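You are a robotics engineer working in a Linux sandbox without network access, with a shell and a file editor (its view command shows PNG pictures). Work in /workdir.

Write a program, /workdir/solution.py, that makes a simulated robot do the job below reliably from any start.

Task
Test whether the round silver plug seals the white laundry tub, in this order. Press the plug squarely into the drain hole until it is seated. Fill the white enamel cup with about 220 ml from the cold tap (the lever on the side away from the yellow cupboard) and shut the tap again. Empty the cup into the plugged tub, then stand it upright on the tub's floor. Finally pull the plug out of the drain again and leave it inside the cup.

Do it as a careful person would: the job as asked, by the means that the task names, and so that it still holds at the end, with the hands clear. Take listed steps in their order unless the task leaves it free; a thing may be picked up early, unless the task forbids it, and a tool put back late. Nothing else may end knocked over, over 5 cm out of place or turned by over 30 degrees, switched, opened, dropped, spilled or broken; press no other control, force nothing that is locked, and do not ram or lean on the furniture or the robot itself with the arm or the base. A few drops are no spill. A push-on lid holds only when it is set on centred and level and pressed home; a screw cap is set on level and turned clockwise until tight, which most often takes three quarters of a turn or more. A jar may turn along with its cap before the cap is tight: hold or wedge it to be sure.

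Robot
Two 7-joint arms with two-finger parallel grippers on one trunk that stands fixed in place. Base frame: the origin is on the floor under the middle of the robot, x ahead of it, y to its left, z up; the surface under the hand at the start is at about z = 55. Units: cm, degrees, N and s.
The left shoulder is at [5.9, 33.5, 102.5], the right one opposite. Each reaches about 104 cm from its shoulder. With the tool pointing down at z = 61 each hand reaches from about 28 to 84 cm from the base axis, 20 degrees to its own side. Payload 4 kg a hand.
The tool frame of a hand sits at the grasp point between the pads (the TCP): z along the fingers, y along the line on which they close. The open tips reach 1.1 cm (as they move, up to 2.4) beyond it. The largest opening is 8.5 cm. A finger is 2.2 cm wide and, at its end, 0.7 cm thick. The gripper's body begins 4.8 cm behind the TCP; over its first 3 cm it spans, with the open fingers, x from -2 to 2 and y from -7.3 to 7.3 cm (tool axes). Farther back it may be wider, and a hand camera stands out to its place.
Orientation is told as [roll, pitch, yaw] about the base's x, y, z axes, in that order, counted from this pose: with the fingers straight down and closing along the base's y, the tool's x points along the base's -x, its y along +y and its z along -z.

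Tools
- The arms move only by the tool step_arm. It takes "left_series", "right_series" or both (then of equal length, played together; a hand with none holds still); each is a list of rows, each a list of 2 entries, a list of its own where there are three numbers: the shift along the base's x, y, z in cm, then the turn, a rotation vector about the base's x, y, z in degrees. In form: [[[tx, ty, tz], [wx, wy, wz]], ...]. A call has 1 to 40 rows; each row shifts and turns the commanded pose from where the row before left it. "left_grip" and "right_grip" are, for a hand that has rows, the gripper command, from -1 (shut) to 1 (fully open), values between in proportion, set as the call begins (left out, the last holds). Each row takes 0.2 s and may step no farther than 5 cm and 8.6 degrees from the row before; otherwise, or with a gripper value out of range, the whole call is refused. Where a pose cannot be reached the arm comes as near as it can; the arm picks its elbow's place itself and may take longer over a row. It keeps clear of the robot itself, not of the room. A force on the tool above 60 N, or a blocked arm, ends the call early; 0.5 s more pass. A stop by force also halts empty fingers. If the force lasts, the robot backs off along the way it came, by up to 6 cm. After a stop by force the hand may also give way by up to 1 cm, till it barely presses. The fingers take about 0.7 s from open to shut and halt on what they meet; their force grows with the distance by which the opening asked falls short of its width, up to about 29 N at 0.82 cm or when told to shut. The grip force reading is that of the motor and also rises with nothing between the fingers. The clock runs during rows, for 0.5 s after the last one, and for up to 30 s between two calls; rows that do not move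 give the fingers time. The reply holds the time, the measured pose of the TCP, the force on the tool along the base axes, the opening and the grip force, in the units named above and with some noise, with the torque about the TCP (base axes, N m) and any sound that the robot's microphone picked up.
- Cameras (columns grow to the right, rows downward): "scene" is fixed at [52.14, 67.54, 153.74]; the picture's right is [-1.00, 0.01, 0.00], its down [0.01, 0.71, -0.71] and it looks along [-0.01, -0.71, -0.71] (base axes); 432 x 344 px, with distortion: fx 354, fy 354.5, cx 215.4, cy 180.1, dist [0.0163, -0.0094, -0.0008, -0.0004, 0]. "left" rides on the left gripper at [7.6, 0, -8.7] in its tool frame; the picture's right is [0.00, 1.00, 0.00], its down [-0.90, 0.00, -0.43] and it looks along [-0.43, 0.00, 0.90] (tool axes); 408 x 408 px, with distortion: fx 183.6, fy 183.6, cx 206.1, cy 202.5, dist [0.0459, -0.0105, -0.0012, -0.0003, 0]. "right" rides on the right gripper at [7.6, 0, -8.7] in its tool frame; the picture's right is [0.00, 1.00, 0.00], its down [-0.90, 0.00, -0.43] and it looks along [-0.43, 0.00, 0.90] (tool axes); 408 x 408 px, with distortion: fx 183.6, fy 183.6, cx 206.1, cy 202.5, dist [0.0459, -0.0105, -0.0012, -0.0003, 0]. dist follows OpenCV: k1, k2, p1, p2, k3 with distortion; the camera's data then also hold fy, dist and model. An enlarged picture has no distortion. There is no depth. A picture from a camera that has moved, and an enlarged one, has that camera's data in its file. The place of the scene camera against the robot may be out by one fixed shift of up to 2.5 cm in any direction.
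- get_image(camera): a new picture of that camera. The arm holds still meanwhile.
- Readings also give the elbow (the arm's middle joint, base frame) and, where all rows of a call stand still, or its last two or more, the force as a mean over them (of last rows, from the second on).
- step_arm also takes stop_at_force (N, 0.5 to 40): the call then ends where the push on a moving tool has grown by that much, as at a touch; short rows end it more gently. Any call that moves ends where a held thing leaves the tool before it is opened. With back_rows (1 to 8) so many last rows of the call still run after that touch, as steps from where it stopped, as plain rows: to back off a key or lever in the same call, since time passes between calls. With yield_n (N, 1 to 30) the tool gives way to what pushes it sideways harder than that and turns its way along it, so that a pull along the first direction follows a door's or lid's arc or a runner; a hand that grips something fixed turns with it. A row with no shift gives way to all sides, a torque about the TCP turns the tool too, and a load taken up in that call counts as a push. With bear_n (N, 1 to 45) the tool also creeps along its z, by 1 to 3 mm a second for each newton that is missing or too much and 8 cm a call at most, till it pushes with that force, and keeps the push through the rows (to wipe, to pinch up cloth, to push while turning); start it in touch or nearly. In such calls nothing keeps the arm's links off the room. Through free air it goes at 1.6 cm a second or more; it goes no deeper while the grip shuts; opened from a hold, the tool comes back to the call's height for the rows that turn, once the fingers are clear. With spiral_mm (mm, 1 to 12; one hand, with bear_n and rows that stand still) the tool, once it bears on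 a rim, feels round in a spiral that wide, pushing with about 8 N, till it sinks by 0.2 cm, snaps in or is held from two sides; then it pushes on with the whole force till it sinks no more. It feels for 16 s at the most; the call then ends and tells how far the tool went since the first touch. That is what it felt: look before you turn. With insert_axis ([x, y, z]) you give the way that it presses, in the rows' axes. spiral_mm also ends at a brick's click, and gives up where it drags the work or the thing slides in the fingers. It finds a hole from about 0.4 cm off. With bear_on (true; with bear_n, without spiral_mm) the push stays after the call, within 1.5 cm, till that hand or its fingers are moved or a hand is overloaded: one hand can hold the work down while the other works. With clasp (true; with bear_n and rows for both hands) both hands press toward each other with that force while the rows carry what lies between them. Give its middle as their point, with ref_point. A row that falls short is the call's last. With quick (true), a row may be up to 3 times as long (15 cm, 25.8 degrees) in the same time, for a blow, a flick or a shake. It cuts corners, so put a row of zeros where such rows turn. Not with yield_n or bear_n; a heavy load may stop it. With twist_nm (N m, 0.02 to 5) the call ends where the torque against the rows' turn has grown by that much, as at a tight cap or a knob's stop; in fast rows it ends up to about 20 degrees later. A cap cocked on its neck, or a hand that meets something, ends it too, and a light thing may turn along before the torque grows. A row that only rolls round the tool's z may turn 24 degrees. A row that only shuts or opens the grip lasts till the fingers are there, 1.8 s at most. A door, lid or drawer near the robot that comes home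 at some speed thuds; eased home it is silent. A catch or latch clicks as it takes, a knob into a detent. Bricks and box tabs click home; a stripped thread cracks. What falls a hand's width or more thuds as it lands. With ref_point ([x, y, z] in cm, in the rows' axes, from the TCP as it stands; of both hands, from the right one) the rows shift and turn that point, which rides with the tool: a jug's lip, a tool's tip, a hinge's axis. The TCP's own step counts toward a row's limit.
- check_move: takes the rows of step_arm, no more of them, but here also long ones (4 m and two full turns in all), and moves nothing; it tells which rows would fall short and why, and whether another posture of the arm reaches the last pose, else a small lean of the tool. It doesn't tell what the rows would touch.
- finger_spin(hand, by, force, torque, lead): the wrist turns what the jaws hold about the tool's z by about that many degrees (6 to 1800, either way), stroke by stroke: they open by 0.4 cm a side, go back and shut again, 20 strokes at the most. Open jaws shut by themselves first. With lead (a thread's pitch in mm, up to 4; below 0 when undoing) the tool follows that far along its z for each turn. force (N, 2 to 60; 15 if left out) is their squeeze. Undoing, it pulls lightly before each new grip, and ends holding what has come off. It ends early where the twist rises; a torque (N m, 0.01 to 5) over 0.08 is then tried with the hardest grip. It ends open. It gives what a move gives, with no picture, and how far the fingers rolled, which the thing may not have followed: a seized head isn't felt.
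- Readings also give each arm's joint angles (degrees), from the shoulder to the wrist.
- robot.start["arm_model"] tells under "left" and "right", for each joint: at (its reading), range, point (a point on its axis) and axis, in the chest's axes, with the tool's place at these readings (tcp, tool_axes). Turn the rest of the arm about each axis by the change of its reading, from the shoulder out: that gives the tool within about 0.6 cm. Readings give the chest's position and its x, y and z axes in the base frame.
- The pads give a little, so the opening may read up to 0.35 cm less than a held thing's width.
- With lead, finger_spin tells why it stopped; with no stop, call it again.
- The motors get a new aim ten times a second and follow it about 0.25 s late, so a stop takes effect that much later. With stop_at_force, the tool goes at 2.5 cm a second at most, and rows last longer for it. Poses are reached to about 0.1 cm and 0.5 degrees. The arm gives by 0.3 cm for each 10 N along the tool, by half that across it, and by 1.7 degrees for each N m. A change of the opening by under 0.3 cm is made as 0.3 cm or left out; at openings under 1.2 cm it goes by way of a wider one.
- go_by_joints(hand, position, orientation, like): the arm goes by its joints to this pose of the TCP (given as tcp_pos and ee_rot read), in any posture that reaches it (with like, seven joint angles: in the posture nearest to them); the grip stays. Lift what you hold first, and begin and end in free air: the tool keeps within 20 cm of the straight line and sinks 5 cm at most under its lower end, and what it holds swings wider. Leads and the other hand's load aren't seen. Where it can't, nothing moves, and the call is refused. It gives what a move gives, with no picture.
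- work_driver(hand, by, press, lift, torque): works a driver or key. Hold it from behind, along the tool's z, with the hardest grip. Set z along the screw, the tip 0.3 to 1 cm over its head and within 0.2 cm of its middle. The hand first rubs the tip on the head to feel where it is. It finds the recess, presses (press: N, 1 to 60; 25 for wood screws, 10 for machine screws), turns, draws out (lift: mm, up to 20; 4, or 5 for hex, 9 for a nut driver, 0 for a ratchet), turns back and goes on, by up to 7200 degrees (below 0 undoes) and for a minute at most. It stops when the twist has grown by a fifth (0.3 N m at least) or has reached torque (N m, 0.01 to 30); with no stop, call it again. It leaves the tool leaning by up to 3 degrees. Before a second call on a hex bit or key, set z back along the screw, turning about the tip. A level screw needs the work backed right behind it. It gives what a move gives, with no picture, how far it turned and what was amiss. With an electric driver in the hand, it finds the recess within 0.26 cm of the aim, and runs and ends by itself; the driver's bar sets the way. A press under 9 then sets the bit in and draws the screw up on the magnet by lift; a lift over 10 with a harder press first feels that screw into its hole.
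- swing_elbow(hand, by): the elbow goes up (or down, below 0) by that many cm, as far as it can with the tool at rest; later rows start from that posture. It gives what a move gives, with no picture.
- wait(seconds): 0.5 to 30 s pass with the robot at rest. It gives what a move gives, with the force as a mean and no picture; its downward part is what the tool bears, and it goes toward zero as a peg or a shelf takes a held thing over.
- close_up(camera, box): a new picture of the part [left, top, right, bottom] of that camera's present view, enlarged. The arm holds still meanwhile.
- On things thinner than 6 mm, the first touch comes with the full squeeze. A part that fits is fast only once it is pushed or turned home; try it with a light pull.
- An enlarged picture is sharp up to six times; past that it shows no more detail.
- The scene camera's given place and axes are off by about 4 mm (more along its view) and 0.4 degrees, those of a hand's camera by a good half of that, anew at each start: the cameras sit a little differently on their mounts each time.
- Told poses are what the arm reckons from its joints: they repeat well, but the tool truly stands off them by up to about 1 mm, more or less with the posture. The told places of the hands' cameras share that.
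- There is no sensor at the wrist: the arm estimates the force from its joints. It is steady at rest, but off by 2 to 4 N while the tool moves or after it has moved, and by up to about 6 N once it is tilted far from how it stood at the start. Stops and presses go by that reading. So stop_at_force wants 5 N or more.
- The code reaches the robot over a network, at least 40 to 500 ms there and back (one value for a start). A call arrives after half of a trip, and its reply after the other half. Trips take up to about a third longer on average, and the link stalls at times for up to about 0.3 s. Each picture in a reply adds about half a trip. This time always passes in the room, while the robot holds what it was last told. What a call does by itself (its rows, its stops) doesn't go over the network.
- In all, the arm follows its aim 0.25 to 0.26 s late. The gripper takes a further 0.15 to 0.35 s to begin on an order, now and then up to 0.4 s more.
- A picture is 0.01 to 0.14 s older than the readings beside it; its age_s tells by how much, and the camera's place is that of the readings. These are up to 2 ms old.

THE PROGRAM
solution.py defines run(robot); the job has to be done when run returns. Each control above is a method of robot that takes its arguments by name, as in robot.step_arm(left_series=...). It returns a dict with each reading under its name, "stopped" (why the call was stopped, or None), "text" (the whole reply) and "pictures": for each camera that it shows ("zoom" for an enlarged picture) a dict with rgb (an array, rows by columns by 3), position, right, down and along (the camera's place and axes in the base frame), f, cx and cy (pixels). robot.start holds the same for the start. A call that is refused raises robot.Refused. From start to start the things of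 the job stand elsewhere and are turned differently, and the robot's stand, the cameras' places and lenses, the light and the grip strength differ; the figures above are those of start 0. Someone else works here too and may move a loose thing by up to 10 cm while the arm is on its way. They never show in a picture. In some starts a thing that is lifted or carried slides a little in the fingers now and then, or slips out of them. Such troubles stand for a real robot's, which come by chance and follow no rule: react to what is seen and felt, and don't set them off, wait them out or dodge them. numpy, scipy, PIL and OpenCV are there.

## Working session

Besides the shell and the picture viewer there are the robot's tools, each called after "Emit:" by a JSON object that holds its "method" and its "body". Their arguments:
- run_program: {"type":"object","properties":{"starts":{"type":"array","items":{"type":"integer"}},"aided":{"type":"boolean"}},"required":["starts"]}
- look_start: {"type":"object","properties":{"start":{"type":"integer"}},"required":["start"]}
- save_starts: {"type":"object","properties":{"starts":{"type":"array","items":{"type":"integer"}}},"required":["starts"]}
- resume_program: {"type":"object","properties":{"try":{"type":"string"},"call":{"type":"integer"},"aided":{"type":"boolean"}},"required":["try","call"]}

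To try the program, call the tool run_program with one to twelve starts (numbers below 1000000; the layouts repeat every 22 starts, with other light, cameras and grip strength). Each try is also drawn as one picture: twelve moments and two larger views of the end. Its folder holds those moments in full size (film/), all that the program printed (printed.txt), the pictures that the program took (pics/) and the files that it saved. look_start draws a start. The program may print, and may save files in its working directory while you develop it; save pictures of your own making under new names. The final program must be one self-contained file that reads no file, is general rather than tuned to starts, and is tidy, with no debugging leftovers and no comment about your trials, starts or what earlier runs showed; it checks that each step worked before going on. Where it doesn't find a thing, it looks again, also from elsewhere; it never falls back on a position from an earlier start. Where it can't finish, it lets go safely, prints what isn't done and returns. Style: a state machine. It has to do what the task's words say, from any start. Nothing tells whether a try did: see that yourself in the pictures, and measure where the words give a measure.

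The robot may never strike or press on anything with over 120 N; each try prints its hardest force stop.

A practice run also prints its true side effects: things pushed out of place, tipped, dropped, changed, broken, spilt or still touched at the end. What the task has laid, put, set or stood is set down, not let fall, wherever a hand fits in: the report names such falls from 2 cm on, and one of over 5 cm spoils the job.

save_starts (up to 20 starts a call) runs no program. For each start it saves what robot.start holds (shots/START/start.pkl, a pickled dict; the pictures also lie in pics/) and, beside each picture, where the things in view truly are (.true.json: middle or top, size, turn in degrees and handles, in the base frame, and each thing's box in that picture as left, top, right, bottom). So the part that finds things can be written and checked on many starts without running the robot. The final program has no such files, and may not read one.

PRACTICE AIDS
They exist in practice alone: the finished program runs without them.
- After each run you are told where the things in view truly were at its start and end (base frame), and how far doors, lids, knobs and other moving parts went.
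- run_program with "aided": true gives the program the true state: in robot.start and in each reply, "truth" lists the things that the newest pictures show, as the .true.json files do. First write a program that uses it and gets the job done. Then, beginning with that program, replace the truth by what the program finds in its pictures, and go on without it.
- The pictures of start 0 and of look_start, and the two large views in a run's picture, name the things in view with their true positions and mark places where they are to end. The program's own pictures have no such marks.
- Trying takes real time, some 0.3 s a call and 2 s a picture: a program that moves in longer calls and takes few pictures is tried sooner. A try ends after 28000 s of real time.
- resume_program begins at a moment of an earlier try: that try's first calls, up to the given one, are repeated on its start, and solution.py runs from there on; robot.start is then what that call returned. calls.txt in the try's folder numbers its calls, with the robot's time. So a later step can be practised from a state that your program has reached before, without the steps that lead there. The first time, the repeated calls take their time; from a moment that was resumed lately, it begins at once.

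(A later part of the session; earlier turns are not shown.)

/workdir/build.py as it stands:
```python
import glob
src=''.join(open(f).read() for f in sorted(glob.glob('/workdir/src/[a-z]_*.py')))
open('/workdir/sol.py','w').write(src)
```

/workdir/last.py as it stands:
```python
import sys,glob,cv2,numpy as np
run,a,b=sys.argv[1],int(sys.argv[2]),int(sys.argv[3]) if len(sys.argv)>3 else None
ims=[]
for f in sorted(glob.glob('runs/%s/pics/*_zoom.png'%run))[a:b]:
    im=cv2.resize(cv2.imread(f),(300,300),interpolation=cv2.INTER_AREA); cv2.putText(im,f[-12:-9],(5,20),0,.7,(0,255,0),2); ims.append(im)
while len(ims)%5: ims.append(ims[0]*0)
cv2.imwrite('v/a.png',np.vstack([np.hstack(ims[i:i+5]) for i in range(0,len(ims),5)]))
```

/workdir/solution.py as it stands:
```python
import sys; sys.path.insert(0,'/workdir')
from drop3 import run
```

```bash
cd /workdir && cat src/c_moves.py; sed -n 1,75p src/a_head.py
```

```text
# ---------------------------------------------------------------- the movements of the job

WAYS = 12000            # options drawn for each movement
PLUG_OPENING, CUP_OPENING, LEVER_OPENING = 3.8, 3.0, 4.0
RIGHTING_LIFT = 6.0     # room under a fallen thing while it is turned
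LEVER_ANGLE = 7.2       # opens the tap to a thin, straight stream


def scatter(rng, low, high):
    return rng.uniform(low, high, (WAYS,) + np.shape(low))


def at_height(poses, z):
    out = np.array(poses, float)
    out[..., 2] = z
    return out


def path_length(keys):
    return sum(np.linalg.norm((b - a)[:, :3], axis=1) for a, b in zip(keys, keys[1:]))


def view_options(rng, room, target, distances, slants, spread, earlier=(), hiding=()):
    """Poses from which a hand's camera sees `spread` cm round the target, clear of its own fingers. As far
    as can be, they look past the `hiding` things and lie well away from the `earlier` places of a camera."""
    distance, slant = scatter(rng, *distances), scatter(rng, *slants)
    line = attitude(pose(target, scatter(rng, -180, 180), slant, scatter(rng, -180, 180)))
    axes, camera = line @ turn([0, 7, 0]), target - line[..., 2] * distance[:, None]
    part = np.linspace(0.12, 1, 12)[:, None] * (distance / (distance + 1.25 * spread))[:, None, None]
    sight = balls(camera[:, None] + (target - camera)[:, None] * part, spread * part[..., 0])
    cost = 2 * crowding(distances[1] - distance, 15)
    cost += sum(8 * crowding(np.linalg.norm(camera - place, axis=1), 20) for place in earlier)
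    cost += 10 * np.maximum(0.5 - Room(room.frame, hiding).gap(sight, headroom=100).min(1), 0)
    cost[room.gap(sight, headroom=100).min(1) < 0.5] = np.inf
    return Options([pose_of(camera - axes @ CAMERA, axes)], cost, 1.5)


def knob_grasps(rng, room, foot, leans, depth, clearance=CLEARANCE):
    """Grasps on the plug's knob at which the open hand is clear of the room."""
    heading, lean, roll = scatter(rng, -180, 180), scatter(rng, *leans), rng.choice([0, 180], WAYS)
    height = KNOB_Z - scatter(rng, 0, 0.3) * (lean > 55)
    grasp = backed(pose(foot + height[:, None] * UP, heading, lean, roll), depth)
    free = room.gap(placed(hand_shape(PLUG_OPENING), grasp[:, :3], attitude(grasp)), headroom=4).min(1) > clearance
    if not free.any():
        raise NoWay("there is no room for the fingers at the plug")
    return rng.choice(grasp[free], WAYS)


def view_slant(poses):
    """How far from straight down a hand's camera looks at what lies ahead of the fingers."""
    return np.abs(poses[:, 4] + 22 * np.cos(np.radians(poses[:, 5])))


def plug_options(rng, room, foot, goal, leans, clearance):
    """Keys: look, grasp, lifted, drawn out, two on the way, over the goal, set down, look."""
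    grasp, lift = knob_grasps(rng, room, foot, leans, 1.6, clearance), scatter(rng, 0.1, 1.0)
    lifted = shifted(grasp, lift[:, None] * UP)
    down = shifted(grasp, goal - foot)
    down[:, 3] += rng.normal(0, 50, WAYS).clip(-110, 110)
    over = shifted(down, 5 * UP)
    rise, drawn = rng.choice([0, 0.3, 2, 10], WAYS), scatter(rng, 0, 7) * (foot[2] > RIM)
    out = shifted(lifted, rise[:, None] * UP - bearing(grasp[:, 3]) * drawn[:, None])
    high, low = (0.7 * grasp + 0.3 * down), (0.2 * grasp + 0.8 * down)
    if foot[2] > down[0, 2] + 10:
        high[:, :3] = np.c_[scatter(rng, [0, -17], [12, 17]), out[:, 2]]
        low[:, :3] = high[:, :3] * [0.5, 0.8, 0] + scatter(rng, FLOOR + 12, FLOOR + 20)[:, None] * UP
    else:
        high, low = out, at_height(over, np.maximum(out[:, 2], over[:, 2]))
    keys = [backed(grasp, 11), grasp, lifted, out, high, low, over, down, backed(down, 11)]
    cost = (grasp[:, 4] / 35) ** 2 + (view_slant(grasp) / 60) ** 2 + path_length(keys) / 40
    cost += np.abs(down[:, 3] - grasp[:, 3]) / 120 + (rise < 1) + 4 * crowding(lift, 0.8)
    return Options(keys, cost, PLUG_OPENING, plug_shape(foot), 1, 7, clearance)


def press_options(rng, foot):
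    """Keys: over the knob, and on it with the shut finger tips."""
    lean = scatter(rng, 0, 10) * (scatter(rng, 0, 1) < 0.5)
    on = backed(pose(foot + PLUG_HEIGHT * UP, scatter(rng, -180, 180), lean, rng.choice([0, 180], WAYS)), pad_reach(0))
    return Options([shifted(on, 10 * UP), on], lean / 3, 0.0)


def stow_options(rng, room, foot, cup_foot):
    """Keys: look, grasp, lifted, over the cup."""
    grasp = knob_grasps(rng, room, foot, (0, 4), 1.9)
    lifted = shifted(grasp, (CUP_HEIGHT + 1.5) * UP)
    over = shifted(lifted, level(cup_foot - foot))
    over[:, 3] += rng.normal(0, 20, WAYS)
    cost = grasp[:, 4] / 4 + np.abs(over[:, 3] - grasp[:, 3]) / 120
    return Options([backed(grasp, 11), grasp, lifted, over], cost, PLUG_OPENING, plug_shape(foot), 1, 3)


def wall_grasps(rng, foot, handle, leans):
    """Grasps astride the cup's wall, the side of the cup that each takes, and what each costs.
    The part of the pads that is under the rim is centred where the wall runs along them."""
    side, lean = scatter(rng, -180, 180), scatter(rng, *leans)
    heading = side + rng.choice([-90, 90], WAYS)
    slope = np.radians(lean)
    depth = 3.55 * np.cos(slope) - 0.95 * np.sin(slope)
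    ahead = 0.5 * depth * np.tan(slope)
    tips = foot + (WALL_R - 0.2 - 0.4 * np.sin(slope))[:, None] * bearing(side) + ahead[:, None] * bearing(heading)
    tips[:, 2] += CUP_HEIGHT - depth
    grasp = backed(pose(tips, heading, lean, rng.choice([0, 180], WAYS)), pad_reach(1))
    off_handle = np.abs(wrapped(side - handle))
    cost = 4 * crowding(off_handle, 130) + (view_slant(grasp) / 60) ** 2
    return grasp, side, np.where(off_handle < 55 + lean / 3, np.inf, cost)


def moved_round(grasp, foot, goal, angle):
    """The grasp on a thing that has been taken from `foot` to `goal` and turned by `angle`."""
    out = grasp.copy()
    out[:, :3] = goal + Rotation.from_rotvec(np.radians(angle)[:, None] * UP).apply(grasp[:, :3] - foot)
    out[:, 3] += angle
    return out


def above(grasp):
    return shifted(backed(grasp, 4), 6 * UP)


def landing(foot, grasp, down):
    """Where a thing that is grasped at `foot` stands when the hand is at `down`."""
    return down[:3] + turn((down[3] - grasp[3]) * UP) @ (foot - grasp[:3])


def standing_room(rng, shoulder):
    """Places for the cup beside the drain, and a cost for those that upright fingers hardly reach."""
    places = DRAIN + scatter(rng, 11.5, 16)[:, None] * bearing(scatter(rng, 50, 310))
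    return places, 10 * crowding(70 - np.linalg.norm(level(places - shoulder), axis=1), 10)


def carry_options(rng, foot, handle, goal, dislike, height):
    """Keys: look, over the wall, grasp, lifted, on the way, over the goal, set down, clear, look."""
    grasp, _, cost = wall_grasps(rng, foot, handle, (0, 30))
    angle = rng.normal(0, 60, WAYS).clip(-150, 150)
    down = moved_round(grasp, foot, goal, angle)
    lift = scatter(rng, height, height + 1.5)[:, None] * UP
    way = shifted((grasp + down) / 2, lift + level(rng.normal(0, 5, (WAYS, 3))))
    keys = [above(grasp), shifted(grasp, 4.5 * UP), grasp, shifted(grasp, lift), way,
            shifted(down, lift), down, shifted(down, 4.5 * UP), above(down)]
    cost += (grasp[:, 4] / 25) ** 2 + path_length(keys) / 30 + np.abs(angle) / 150 + dislike
    return Options(keys, cost + handle_cost(goal, handle + angle), CUP_OPENING, cup_shape(foot, handle), 2, 6)


def handle_cost(foot, handle):
    """The cost of a handle that points toward the drain."""
    toward_drain = np.degrees(np.arctan2(-foot[..., 1], -foot[..., 0]))
    return 6 * crowding(np.abs(wrapped(handle - toward_drain)), 110)


def pour_options(rng, foot, handle, goal, dislike):
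    """Keys: look, over the wall, grasp, lifted, ready, tipped, ready, over the goal, set down, clear, look.
    The cup is taken with leaning fingers, so that half a roll of the hand tips it past level."""
    grasp, side, cost = wall_grasps(rng, foot, handle, (36, 44))
    angle = rng.normal(0, 35, WAYS)
    place = scatter(rng, [-14, -16, FLOOR + 2], [12, 16, FLOOR + 25])
    ready = moved_round(grasp, foot, place, angle)
    tipped = ready.copy()
    tipped[:, 4] = 115 - grasp[:, 4]
    tipped[:, 5] += 180 * np.sign(np.sin(np.radians(side - grasp[:, 3])))
    turned = angle + rng.normal(0, 25, WAYS)
    down = moved_round(grasp, foot, goal, turned)
    lift = 4.5 * UP
    keys = [above(grasp), shifted(grasp, lift), grasp, shifted(grasp, lift), ready, tipped, ready,
            shifted(down, 6.5 * UP), down, shifted(down, lift), above(down)]
    cost += (place[:, 2] - FLOOR) / 8 + path_length(keys) / 60 + handle_cost(goal, handle + turned) / 2 + dislike
    return Options(keys, cost, CUP_OPENING, cup_shape(foot, handle), 2, 8)


def righting_options(rng, thing, lie, tilt, grasp, opening, shape):
    """Keys: look, near, grasp, lifted, turned to the new tilt, set down, near, look.
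    The grasps and the thing's shape are given for it upright at the origin. Where its tilt is
    kept, it is laid down so that a leaning hand can come at it next time."""
    def grasp_at(foot, axes):
        return pose_of(foot + (axes @ grasp[:, :3, None])[..., 0], axes @ attitude(grasp))

    foot, axes = thing.frames(lie, thing.tilt)
    goal, kept = scatter(rng, [-17, -17, 0], [11, 17, 0]), tilt == thing.tilt
    outward = np.degrees(np.arctan2(goal[:, 1], goal[:, 0] + 6))
    goal[:, 2] = outward + 180 * kept + scatter(rng, -25, 25)
    up, down = grasp_at(foot, axes), grasp_at(*thing.frames(goal, tilt))
    swing = wrapped(down[:, 3] - up[:, 3])
    twist = wrapped(down[:, 5] - up[:, 5] - swing)
    down[:, 3], down[:, 5] = up[:, 3] + swing, up[:, 5] + swing + twist
    keys = [backed(up, 10), backed(up, 5), up, shifted(up, RIGHTING_LIFT * UP),
            shifted(down, RIGHTING_LIFT * UP), down, backed(down, 5), backed(down, 10)]
    cost = (up[:, 4] ** 2 + down[:, 4] ** 2) / 50 ** 2 + (np.abs(twist) + np.abs(outward)) / 120 + tilt / 20
    cost[(np.linalg.norm(level(goal), axis=1) < 9) | (kept & (np.abs(outward) > 70))] = np.inf
    return Options(keys, cost, opening, placed(shape, foot, axes), 2, 5)


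def cup_righting(rng, lie, upright):
    """The lying cup is taken by its wall, well above its handle, which rests on the floor on either side."""
    grasp, side, _ = wall_grasps(rng, np.zeros(3), 0, (35, 56))
    grasp = rng.choice(grasp[(np.abs(side) > 100) & (np.abs(wrapped(grasp[:, 3])) < 60)], WAYS)
    shape = np.vstack([cup_shape(np.zeros(3), handle) for handle in (-55, 55)])
    return righting_options(rng, FALLEN_CUP, lie, 0 if upright else FALLEN_CUP.tilt, grasp, CUP_OPENING, shape)


def plug_righting(rng, lie, upright):
    """The overturned plug is taken across its disc and set on its edge, from where it tips on to its face."""
    lean, tilt = scatter(rng, 85, 130 if upright else 170), scatter(rng, 30, 60) if upright else FALLEN_PLUG.tilt
    grasp = backed(pose(0.35 * UP, rng.normal(0, 22, WAYS), lean, rng.choice([0, 180], WAYS)), 0.6)
    return righting_options(rng, FALLEN_PLUG, lie, tilt, grasp, 8.5, plug_shape(np.zeros(3)))


def lever_options(rng):
    """Keys: look, and grasp on the cold lever from the front."""
    heading, lean = scatter(rng, -12, 32), scatter(rng, 55, 92)
    grasp = backed(pose(COLD_LEVER, heading, lean, rng.choice([0, 180], WAYS)), scatter(rng, 0.6, 1.2)[:, None])
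    return Options([backed(grasp, 8), grasp], (heading / 25) ** 2 + ((lean - 80) / 30) ** 2, LEVER_OPENING)
"""Leak test of a laundry tub: plug the drain, pour in a measured cup of cold water, unplug.

Lengths are in cm and angles in degrees. Once the tub has been found, everything is reckoned in
its frame: the origin on the ground under the drain, x toward the tap, y toward the hot side, z up.
A pose of a hand is (x, y, z, heading, lean, roll); see `attitude`.
"""
from collections import Counter, deque
from contextlib import suppress

import cv2
import numpy as np
from scipy import ndimage
from scipy.sparse.csgraph import dijkstra
from scipy.spatial.transform import Rotation

HANDS = ("left", "right")
CLEARANCE = 0.25                           # the least free space that a planned hand keeps
UP = np.array([0.0, 0.0, 1.0])
FINGERS_DOWN = np.diag([-1.0, 1.0, -1.0])  # the tool's axes at a reading of no roll, pitch or yaw
CAMERA = np.array([7.6, 0.0, -8.7])        # a hand camera's place in its tool frame
CAMERA_AXES = np.array([[0.0, 1.0, 0.0], [-0.903, 0.0, -0.43], [-0.43, 0.0, 0.903]])    # right, down, along

# The tub and its tap.
FLOOR, DECK = 55.0, 86.0
BASIN = (-24.7, 18.7, 25.2)                # front, back and half width of the floor
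SHELL = (-27.55, 33.75, 28.0)              # the same outside, with the deck
TAP_X, OUTLET_X, OUTLET_Z = 27.2, 8.2, 107.5
LEVER_PIVOT = np.array([TAP_X, 0.0, 91.0])
COLD_LEVER = np.array([TAP_X, -7.2, 97.5])
FLANGE_R = 4.5

# The plug and the cup.
PLUG_R, PLUG_HEIGHT, KNOB_Z = 3.4, 2.7, 2.2
BEAD_R, WALL_R, BORE_R = 4.33, 4.12, 3.95
CUP_HEIGHT, CUP_BOTTOM = 8.0, 0.4
RIM = FLOOR + CUP_HEIGHT
FILL_SPOT = np.array([OUTLET_X + 1.0, 0.0, FLOOR])
DRAIN = np.array([0.0, 0.0, FLOOR])
WANTED_ML = 220.0


class Setback(Exception):
    """A step did not work; `state` names the state to go on from, if not the same one."""

    def __init__(self, what, state=None):
        super().__init__(what)
        self.state = state


class NoWay(Setback):
    """The arms cannot do a movement as things stand."""


# ---------------------------------------------------------------- geometry

def turn(rotvec):
    return Rotation.from_rotvec(np.radians(rotvec)).as_matrix()


def bearing(angle):
    """Level unit vectors at these angles from x."""
    a = np.radians(angle)
    return np.stack([np.cos(a), np.sin(a), np.zeros_like(a)], -1)


def level(vectors):
    return vectors * [1, 1, 0]


def apart(a, b):
    return float(np.linalg.norm(level(a - b)))


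def wrapped(angle):
    return (angle + 180.0) % 360.0 - 180.0
```

View /workdir/v/a174.png

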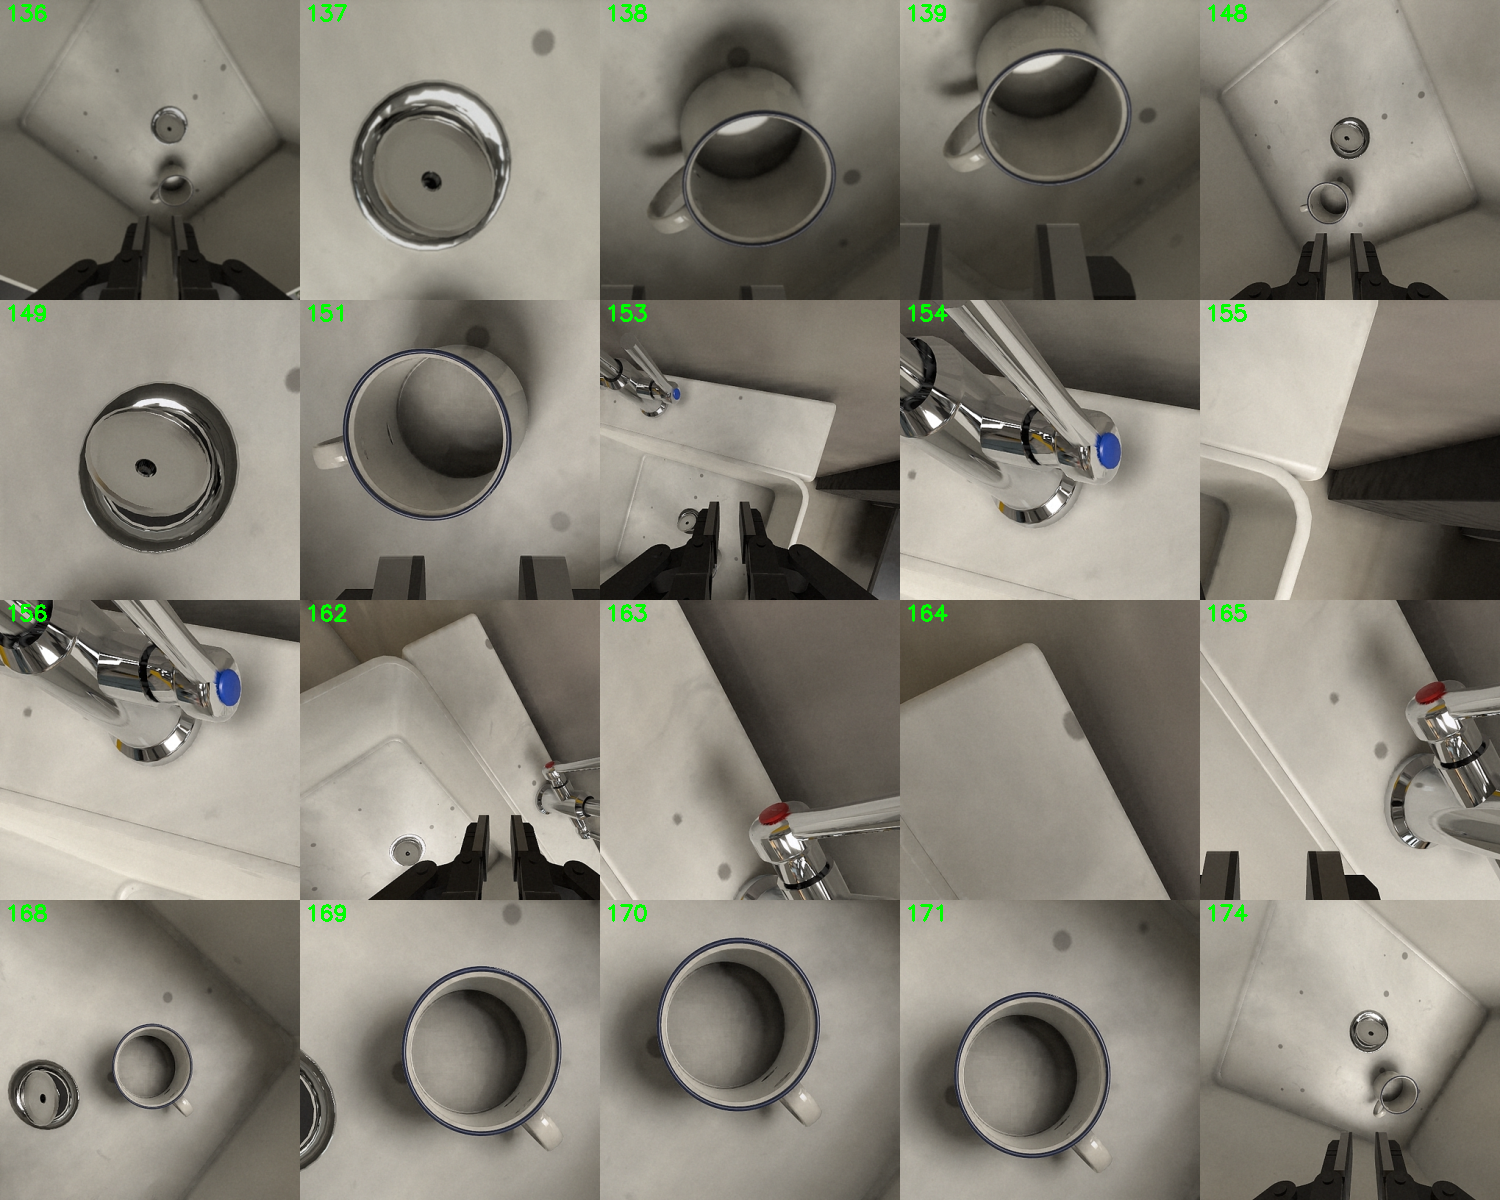

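```bash
cd /workdir && python3 build.py && cmp sol.py solution_v7.py && awk 'length>120' sol.py | wc -l && cp sol.py solution.py
```

```text
0
```

Emit:
{"method": "run_program", "body": {"starts": [230,231,232,233,234,235,236,237,238,239,240,241]}}

```text
start 230: the program ran to its end; ended at 463 s after 192 calls; force stops 0; side effects: none; picture: runs/050_start230/film.png
truly, at the start (base frame, cm): plug middle [78.0, 21.0, 87.3], turned -47.0 degrees; laundry tub plug hole top [71.6, -6.2, 55.0], turned -45.0 degrees; mixing cup middle [66.3, -28.2, 59.0], turned 74.0 degrees; laundry tub middle [73.9, -3.9, 43.0], turned -45.0 degrees; laundry tub inside top [69.5, -8.3, 55.0], turned -45.0 degrees
truly, at the end (base frame, cm): plug middle [57.4, -9.8, 56.7], turned -44.0 degrees; laundry tub plug hole top [71.6, -6.2, 55.0], turned -45.0 degrees; mixing cup middle [56.2, -10.8, 59.0], turned -140.0 degrees; laundry tub middle [73.9, -3.9, 43.0], turned -45.0 degrees; laundry tub inside top [69.5, -8.3, 55.0], turned -45.0 degrees
truly, parts that move: tap spout turns from 0 (shut) to 60 (open) degrees: 0 at the start, 0 to 0 on the way, -0 at the end; hot tap turns from 0 (shut) to 85 (open) degrees: 0 at the start, 0 to 0 on the way, 0 at the end; cold tap turns from 0 (shut) to 85 (open) degrees: -0 at the start, -0 to 9.4 on the way, 0.2 at the end
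The cup holds about 213 ml.
Done: the plug lies in the cup, which stands upright in the tub.

start 231: the program ran to its end; ended at 502 s after 200 calls; force stops 0; side effects: none; picture: runs/050_start231/film.png
truly, at the start (base frame, cm): plug middle [65.9, 27.6, 87.3], turned 175.0 degrees; laundry tub plug hole top [64.6, -6.2, 55.0], turned -45.0 degrees; mixing cup middle [53.4, -21.5, 59.0], turned -47.0 degrees; laundry tub middle [66.8, -3.9, 43.0], turned -45.0 degrees; laundry tub inside top [62.4, -8.3, 55.0], turned -45.0 degrees
truly, at the end (base frame, cm): plug middle [68.0, -19.5, 56.7], turned 156.0 degrees; laundry tub plug hole top [64.6, -6.2, 55.0], turned -45.0 degrees; mixing cup middle [69.4, -19.6, 59.0], turned -5.0 degrees; laundry tub middle [66.8, -3.9, 43.0], turned -45.0 degrees; laundry tub inside top [62.4, -8.3, 55.0], turned -45.0 degrees
truly, parts that move: tap spout turns from 0 (shut) to 60 (open) degrees: 0 at the start, 0 to 0 on the way, 0 at the end; cold tap turns from 0 (shut) to 85 (open) degrees: -0 at the start, -0 to 7.8 on the way, 0 at the end; hot tap turns from 0 (shut) to 85 (open) degrees: 0 at the start, 0 to 0 on the way, 0 at the end
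The cup holds about 218 ml.
Setback in stow_plug: the right hand did not get through: stopped in row 9 (right hand): the held thing left the tool; the commanded pose is now the measured one.
Setback in stow_plug: the right hand did not get through: stopped in row 9 (right hand): the held thing left the tool; the commanded pose is now the measured one.
Done: the plug lies in the cup, which stands upright in the tub.

start 232: the program ran to its end; ended at 479 s after 194 calls; force stops 0; side effects: none; picture: runs/050_start232/film.png
truly, at the start (base frame, cm): plug middle [77.4, 21.8, 87.3], turned 128.0 degrees; laundry tub plug hole top [64.6, -6.2, 55.0], turned -45.0 degrees; mixing cup middle [51.9, -19.2, 59.0], turned 22.0 degrees; laundry tub middle [66.8, -3.9, 43.0], turned -45.0 degrees; laundry tub inside top [62.4, -8.3, 55.0], turned -45.0 degrees
truly, at the end (base frame, cm): plug middle [51.4, -7.0, 56.7], turned 146.0 degrees; laundry tub plug hole top [64.6, -6.2, 55.0], turned -45.0 degrees; mixing cup middle [50.0, -6.6, 59.0], turned 168.0 degrees; laundry tub middle [66.8, -3.9, 43.0], turned -45.0 degrees; laundry tub inside top [62.4, -8.3, 55.0], turned -45.0 degrees
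truly, parts that move: hot tap turns from 0 (shut) to 85 (open) degrees: 0 at the start, 0 to 0 on the way, 0 at the end; tap spout turns from 0 (shut) to 60 (open) degrees: 0 at the start, 0 to 0 on the way, 0 at the end; cold tap turns from 0 (shut) to 85 (open) degrees: -0 at the start, -0 to 8.2 on the way, 0 at the end
Setback in place_plug: the fingers missed the plug.
The cup holds about 221 ml.
Done: the plug lies in the cup, which stands upright in the tub.

start 233: the program ran to its end; ended at 474 s after 211 calls; force stops 0; side effects: none; picture: runs/050_start233/film.png
truly, at the start (base frame, cm): plug middle [87.1, 6.9, 87.3], turned 130.0 degrees; laundry tub plug hole top [61.3, 0.0, 55.0], turned -90.0 degrees; mixing cup middle [63.2, -10.0, 59.0], turned -77.0 degrees; laundry tub middle [64.4, 0.0, 43.0], turned -90.0 degrees; laundry tub inside top [58.3, 0.0, 55.0], turned -90.0 degrees
truly, at the end (base frame, cm): plug middle [57.6, -11.4, 56.7], turned 120.0 degrees; laundry tub plug hole top [61.3, 0.0, 55.0], turned -90.0 degrees; mixing cup middle [57.7, -12.9, 59.0], turned -93.0 degrees; laundry tub middle [64.4, 0.0, 43.0], turned -90.0 degrees; laundry tub inside top [58.3, 0.0, 55.0], turned -90.0 degrees
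truly, parts that move: tap spout turns from 0 (shut) to 60 (open) degrees: 0 at the start, 0 to 0 on the way, 0 at the end; hot tap turns from 0 (shut) to 85 (open) degrees: 0 at the start, 0 to 0 on the way, 0 at the end; cold tap turns from 0 (shut) to 85 (open) degrees: -0 at the start, -0 to 7.4 on the way, 0 at the end
Setback in place_plug: the fingers missed the cup.
The cup holds about 223 ml.
Done: the plug lies in the cup, which stands upright in the tub.

start 234: the program ran to its end; ended at 437 s after 174 calls; force stops 0; side effects: none; picture: runs/050_start234/film.png
truly, at the start (base frame, cm): plug middle [69.5, 30.5, 87.3], turned -50.0 degrees; laundry tub plug hole top [64.6, -6.2, 55.0], turned -45.0 degrees; mixing cup middle [57.7, -13.3, 59.0], turned -47.0 degrees; laundry tub middle [66.8, -3.9, 43.0], turned -45.0 degrees; laundry tub inside top [62.4, -8.3, 55.0], turned -45.0 degrees; tap spout middle [78.3, 7.6, 113.0], turned to 0.0 degrees (shut 0.0, open 60.0)
truly, at the end (base frame, cm): plug middle [54.6, 4.5, 56.7], turned -84.0 degrees; laundry tub plug hole top [64.6, -6.2, 55.0], turned -45.0 degrees; mixing cup middle [54.7, 6.1, 59.0], turned 87.0 degrees; laundry tub middle [66.8, -3.9, 43.0], turned -45.0 degrees; laundry tub inside top [62.4, -8.3, 55.0], turned -45.0 degrees
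truly, parts that move: tap spout turns from 0 (shut) to 60 (open) degrees: 0 at the start, 0 to 0 on the way, 0 at the end; cold tap turns from 0 (shut) to 85 (open) degrees: -0 at the start, -0 to 7.8 on the way, 0 at the end; hot tap turns from 0 (shut) to 85 (open) degrees: 0 at the start, 0 to 0 on the way, 0 at the end
The cup holds about 218 ml.
Done: the plug lies in the cup, which stands upright in the tub.

start 235: the program ran to its end; ended at 395 s after 177 calls; force stops 0; side effects: none; picture: runs/050_start235/film.png
truly, at the start (base frame, cm): plug middle [72.5, 23.4, 87.3], turned -53.0 degrees; laundry tub plug hole top [64.6, -6.2, 55.0], turned -45.0 degrees; mixing cup middle [70.6, -26.9, 59.0], turned -62.0 degrees; laundry tub middle [66.8, -3.9, 43.0], turned -45.0 degrees; laundry tub inside top [62.4, -8.3, 55.0], turned -45.0 degrees
truly, at the end (base frame, cm): plug middle [61.7, -20.2, 56.7], turned -72.0 degrees; laundry tub plug hole top [64.6, -6.2, 55.0], turned -45.0 degrees; mixing cup middle [62.2, -21.6, 59.0], turned -75.0 degrees; laundry tub middle [66.8, -3.9, 43.0], turned -45.0 degrees; laundry tub inside top [62.4, -8.3, 55.0], turned -45.0 degrees
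truly, parts that move: hot tap turns from 0 (shut) to 85 (open) degrees: 0 at the start, 0 to 0 on the way, 0 at the end; tap spout turns from 0 (shut) to 60 (open) degrees: 0 at the start, 0 to 0 on the way, 0 at the end; cold tap turns from 0 (shut) to 85 (open) degrees: -0 at the start, -0 to 9.8 on the way, 0.2 at the end
The cup holds about 223 ml.
Done: the plug lies in the cup, which stands upright in the tub.

start 236: the program ran to its end; ended at 509 s after 200 calls; force stops 0; side effects: none; picture: runs/050_start236/film.png
truly, at the start (base frame, cm): plug middle [77.0, 14.4, 87.3], turned -135.0 degrees; laundry tub plug hole top [64.6, -6.2, 55.0], turned -45.0 degrees; mixing cup middle [69.4, -26.7, 59.0], turned 82.0 degrees; laundry tub middle [66.8, -3.9, 43.0], turned -45.0 degrees; laundry tub inside top [62.4, -8.3, 55.0], turned -45.0 degrees
truly, at the end (base frame, cm): plug middle [52.9, -13.3, 56.7], turned -139.0 degrees; laundry tub plug hole top [64.6, -6.2, 55.0], turned -45.0 degrees; mixing cup middle [51.7, -14.3, 59.0], turned -143.0 degrees; laundry tub middle [66.8, -3.9, 43.0], turned -45.0 degrees; laundry tub inside top [62.4, -8.3, 55.0], turned -45.0 degrees
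truly, parts that move: tap spout turns from 0 (shut) to 60 (open) degrees: 0 at the start, 0 to 0 on the way, 0 at the end; cold tap turns from 0 (shut) to 85 (open) degrees: -0 at the start, -0 to 7.1 on the way, 0 at the end; hot tap turns from 0 (shut) to 85 (open) degrees: 0 at the start, 0 to 0 on the way, 0 at the end
The cup holds about 221 ml.
Done: the plug lies in the cup, which stands upright in the tub.

start 237: the program ran to its end; ended at 468 s after 197 calls; force stops 0; side effects: none; picture: runs/050_start237/film.png
truly, at the start (base frame, cm): plug middle [72.1, 20.4, 87.3], turned 103.0 degrees; laundry tub plug hole top [64.6, -6.2, 55.0], turned -45.0 degrees; mixing cup middle [81.1, -9.3, 59.0], turned 56.0 degrees; laundry tub middle [66.8, -3.9, 43.0], turned -45.0 degrees; laundry tub inside top [62.4, -8.3, 55.0], turned -45.0 degrees
truly, at the end (base frame, cm): plug middle [53.1, 2.9, 56.7], turned 137.0 degrees; laundry tub plug hole top [64.6, -6.2, 55.0], turned -45.0 degrees; mixing cup middle [52.7, 4.3, 59.0], turned 109.0 degrees; laundry tub middle [66.8, -3.9, 43.0], turned -45.0 degrees; laundry tub inside top [62.4, -8.3, 55.0], turned -45.0 degrees
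truly, parts that move: tap spout turns from 0 (shut) to 60 (open) degrees: 0 at the start, 0 to 0 on the way, 0 at the end; hot tap turns from 0 (shut) to 85 (open) degrees: 0 at the start, 0 to 0 on the way, 0 at the end; cold tap turns from 0 (shut) to 85 (open) degrees: -0 at the start, -0 to 7.3 on the way, 0 at the end
The cup holds about 221 ml.
Done: the plug lies in the cup, which stands upright in the tub.

start 238: the program ran to its end; ended at 434 s after 167 calls; force stops 0; side effects: none; picture: runs/050_start238/film.png
truly, at the start (base frame, cm): plug middle [85.7, 11.9, 87.3], turned -111.0 degrees; laundry tub plug hole top [61.3, 0.0, 55.0], turned -90.0 degrees; mixing cup middle [45.4, 4.7, 59.0], turned -121.0 degrees; laundry tub middle [64.4, 0.0, 43.0], turned -90.0 degrees; laundry tub inside top [58.3, 0.0, 55.0], turned -90.0 degrees; tap spout middle [80.7, 0.0, 113.0], turned to 0.0 degrees (shut 0.0, open 60.0)
truly, at the end (base frame, cm): plug middle [60.1, -13.2, 56.7], turned -150.0 degrees; laundry tub plug hole top [61.3, 0.0, 55.0], turned -90.0 degrees; mixing cup middle [60.4, -14.5, 59.0], turned -72.0 degrees; laundry tub middle [64.4, 0.0, 43.0], turned -90.0 degrees; laundry tub inside top [58.3, 0.0, 55.0], turned -90.0 degrees
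truly, parts that move: tap spout turns from 0 (shut) to 60 (open) degrees: 0 at the start, 0 to 0 on the way, 0 at the end; cold tap turns from 0 (shut) to 85 (open) degrees: -0 at the start, -0 to 7.7 on the way, 0 at the end; hot tap turns from 0 (shut) to 85 (open) degrees: 0 at the start, 0 to 0 on the way, 0 at the end
The cup holds about 225 ml.
Done: the plug lies in the cup, which stands upright in the tub.

start 239: the program ran to its end; ended at 449 s after 180 calls; force stops 0; side effects: none; picture: runs/050_start239/film.png
truly, at the start (base frame, cm): plug middle [72.7, 23.1, 87.3], turned -40.0 degrees; laundry tub plug hole top [64.6, -6.2, 55.0], turned -45.0 degrees; mixing cup middle [65.2, -22.6, 59.0], turned -22.0 degrees; laundry tub middle [66.8, -3.9, 43.0], turned -45.0 degrees; laundry tub inside top [62.4, -8.3, 55.0], turned -45.0 degrees
truly, at the end (base frame, cm): plug middle [64.9, -19.3, 56.7], turned -12.0 degrees; laundry tub plug hole top [64.6, -6.2, 55.0], turned -45.0 degrees; mixing cup middle [64.6, -20.8, 59.0], turned -99.0 degrees; laundry tub middle [66.8, -3.9, 43.0], turned -45.0 degrees; laundry tub inside top [62.4, -8.3, 55.0], turned -45.0 degrees
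truly, parts that move: tap spout turns from 0 (shut) to 60 (open) degrees: 0 at the start, 0 to 0 on the way, 0 at the end; cold tap turns from 0 (shut) to 85 (open) degrees: -0 at the start, -0 to 7.4 on the way, 0.1 at the end; hot tap turns from 0 (shut) to 85 (open) degrees: 0 at the start, 0 to 0 on the way, 0 at the end
The cup holds about 221 ml.
Setback in empty_cup: the cup has slid toward the finger tips.
Done: the plug lies in the cup, which stands upright in the tub.

start 240: the program ran to its end; ended at 520 s after 231 calls; force stops 0; side effects: none; picture: runs/050_start240/film.png
truly, at the start (base frame, cm): plug middle [84.9, 2.3, 87.3], turned -66.0 degrees; laundry tub plug hole top [56.3, -5.0, 55.0], turned -90.0 degrees; mixing cup middle [52.4, -16.2, 59.0], turned 146.0 degrees; laundry tub middle [59.5, -5.0, 43.0], turned -90.0 degrees; laundry tub inside top [53.3, -5.0, 55.0], turned -90.0 degrees; tap spout middle [75.7, -5.0, 113.0], turned to 0.0 degrees (shut 0.0, open 60.0)
truly, at the end (base frame, cm): plug middle [56.5, -18.3, 56.7], turned -114.0 degrees; laundry tub plug hole top [56.3, -5.0, 55.0], turned -90.0 degrees; mixing cup middle [55.0, -18.5, 59.0], turned -170.0 degrees; laundry tub middle [59.5, -5.0, 43.0], turned -90.0 degrees; laundry tub inside top [53.3, -5.0, 55.0], turned -90.0 degrees
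truly, parts that move: tap spout turns from 0 (shut) to 60 (open) degrees: 0 at the start, 0 to 0 on the way, 0 at the end; hot tap turns from 0 (shut) to 85 (open) degrees: 0 at the start, 0 to 0 on the way, 0 at the end; cold tap turns from 0 (shut) to 85 (open) degrees: -0 at the start, -0 to 7.5 on the way, 0 at the end
Setback in place_cup: the cup is not where it was.
The cup holds about 218 ml.
Done: the plug lies in the cup, which stands upright in the tub.

start 241: the program ran to its end; ended at 492 s after 214 calls; force stops 0; side effects: none; picture: runs/050_start241/film.png
truly, at the start (base frame, cm): plug middle [37.6, 65.5, 87.3], turned -99.0 degrees; laundry tub plug hole top [55.0, 41.3, 55.0], turned 0.0 degrees; mixing cup middle [46.9, 38.6, 59.0], turned -76.0 degrees; laundry tub middle [55.0, 44.4, 43.0], turned 0.0 degrees; laundry tub inside top [55.0, 38.3, 55.0], turned 0.0 degrees; tap spout middle [55.0, 60.7, 113.0], turned to 0.0 degrees (shut 0.0, open 60.0); hot tap middle [48.7, 68.5, 93.1], turned to 0.0 degrees (shut 0.0, open 85.0); cold tap middle [61.4, 68.5, 93.1], turned to -0.0 degrees (shut 0.0, open 85.0)
truly, at the end (base frame, cm): plug middle [41.6, 41.7, 56.7], turned -61.0 degrees; laundry tub plug hole top [55.0, 41.3, 55.0], turned 0.0 degrees; mixing cup middle [41.4, 40.1, 59.0], turned -85.0 degrees; laundry tub middle [55.0, 44.4, 43.0], turned 0.0 degrees; laundry tub inside top [55.0, 38.3, 55.0], turned 0.0 degrees; tap spout middle [55.0, 60.7, 113.0], turned to 0.0 degrees (shut 0.0, open 60.0)
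truly, parts that move: tap spout turns from 0 (shut) to 60 (open) degrees: 0 at the start, 0 to 0 on the way, 0 at the end; hot tap turns from 0 (shut) to 85 (open) degrees: 0 at the start, 0 to 0 on the way, 0 at the end; cold tap turns from 0 (shut) to 85 (open) degrees: -0 at the start, -0 to 7.2 on the way, 0 at the end
Setback in place_plug: the fingers missed the plug.
The cup holds about 223 ml.
Done: the plug lies in the cup, which stands upright in the tub.
```

View /workdir/runs/050_start231/film.png

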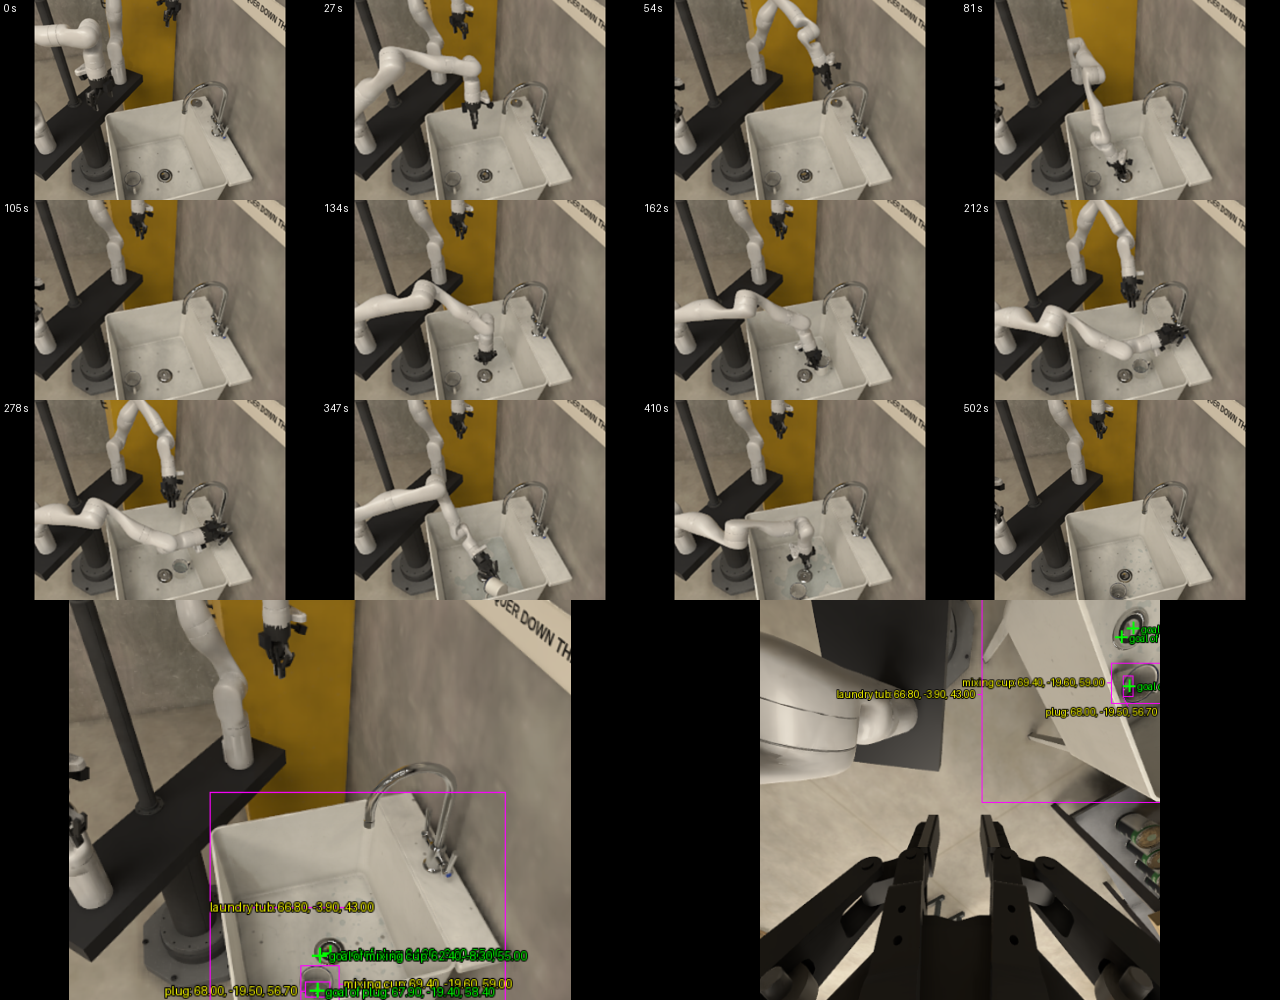

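```bash
cd /workdir && for s in 232 233 241; do echo == $s; cut -c1-170 runs/050_start$s/calls.txt | sed -n 1,45p; done; python3 last.py 050_start232 0 15 && cp v/a.png v/a232.png; python3 last.py 050_start233 0 15 && cp v/a.png v/a233.png; python3 last.py 050_start241 0 15 && cp v/a.png v/a241.png
```

```text
== 232
1 6.2 s go_by_joints
2 8.1 s go_by_joints
3 10.0 s go_by_joints
4 12.0 s go_by_joints
5 14.1 s step_arm
6 17.0 s go_by_joints
7 19.4 s go_by_joints
8 21.8 s go_by_joints
9 22.0 s close_up
10 22.2 s close_up
11 22.7 s close_up
12 25.1 s go_by_joints
13 26.9 s go_by_joints
14 28.6 s go_by_joints
15 30.6 s step_arm
16 32.5 s go_by_joints
17 34.5 s go_by_joints
18 36.4 s go_by_joints
19 36.6 s close_up
20 37.0 s close_up
21 39.4 s go_by_joints
22 42.7 s go_by_joints
23 42.8 s close_up
24 43.1 s close_up
25 50.9 s go_by_joints
26 53.6 s go_by_joints
27 56.0 s go_by_joints
28 57.9 s step_arm
29 61.9 s go_by_joints
30 66.0 s go_by_joints
31 70.0 s go_by_joints
32 70.2 s close_up
33 75.8 s step_arm
34 77.7 s step_arm
35 79.5 s step_arm
36 83.5 s step_arm
37 85.7 s step_arm
38 89.6 s go_by_joints
39 93.5 s go_by_joints
40 97.4 s go_by_joints
41 97.5 s close_up
42 97.8 s close_up
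43 104.4 s step_arm
44 106.8 s go_by_joints
45 107.0 s close_up
== 233
1 5.6 s go_by_joints
2 7.0 s go_by_joints
3 9.0 s step_arm
4 10.5 s go_by_joints
5 12.0 s go_by_joints
6 12.1 s close_up
7 12.2 s close_up
8 12.4 s close_up
9 16.0 s go_by_joints
10 18.9 s go_by_joints
11 19.0 s close_up
12 19.2 s close_up
13 22.4 s go_by_joints
14 24.1 s go_by_joints
15 24.2 s close_up
16 24.3 s close_up
17 28.3 s step_arm
18 31.3 s go_by_joints
19 32.7 s go_by_joints
20 32.8 s close_up
21 38.2 s step_arm
22 39.9 s step_arm
23 41.7 s step_arm
24 45.8 s step_arm
25 47.9 s step_arm
26 50.5 s go_by_joints
27 52.3 s go_by_joints
28 52.4 s close_up
29 52.6 s close_up
30 57.4 s step_arm
31 59.1 s go_by_joints
32 62.3 s go_by_joints
33 62.4 s close_up
34 67.7 s step_arm
35 69.4 s step_arm
36 70.3 s step_arm
37 72.7 s step_arm
38 75.4 s step_arm
39 78.5 s step_arm
40 80.1 s step_arm
41 80.2 s close_up
42 81.2 s step_arm
43 85.8 s step_arm
44 87.3 s step_arm
45 88.1 s step_arm
== 241
1 6.2 s go_by_joints
2 8.1 s go_by_joints
3 9.9 s go_by_joints
4 12.0 s step_arm
5 14.0 s go_by_joints
6 16.2 s go_by_joints
7 16.4 s close_up
8 16.6 s close_up
9 17.0 s close_up
10 20.1 s go_by_joints
11 22.4 s go_by_joints
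12 22.6 s close_up
13 22.9 s close_up
14 25.3 s go_by_joints
15 27.1 s go_by_joints
16 29.2 s go_by_joints
17 29.3 s close_up
18 29.6 s close_up
19 33.5 s step_arm
20 35.3 s go_by_joints
21 37.2 s go_by_joints
22 37.4 s close_up
23 42.1 s step_arm
24 43.9 s step_arm
25 45.5 s step_arm
26 47.0 s step_arm
27 48.2 s step_arm
28 49.3 s step_arm
29 53.2 s step_arm
30 54.8 s step_arm
31 55.7 s step_arm
32 58.3 s step_arm
33 58.4 s close_up
34 63.0 s step_arm
35 65.0 s go_by_joints
36 67.4 s go_by_joints
37 69.1 s go_by_joints
38 69.3 s close_up
39 74.6 s step_arm
40 76.5 s step_arm
41 78.3 s step_arm
42 82.9 s step_arm
43 84.9 s step_arm
44 86.6 s go_by_joints
45 88.4 s go_by_joints
```

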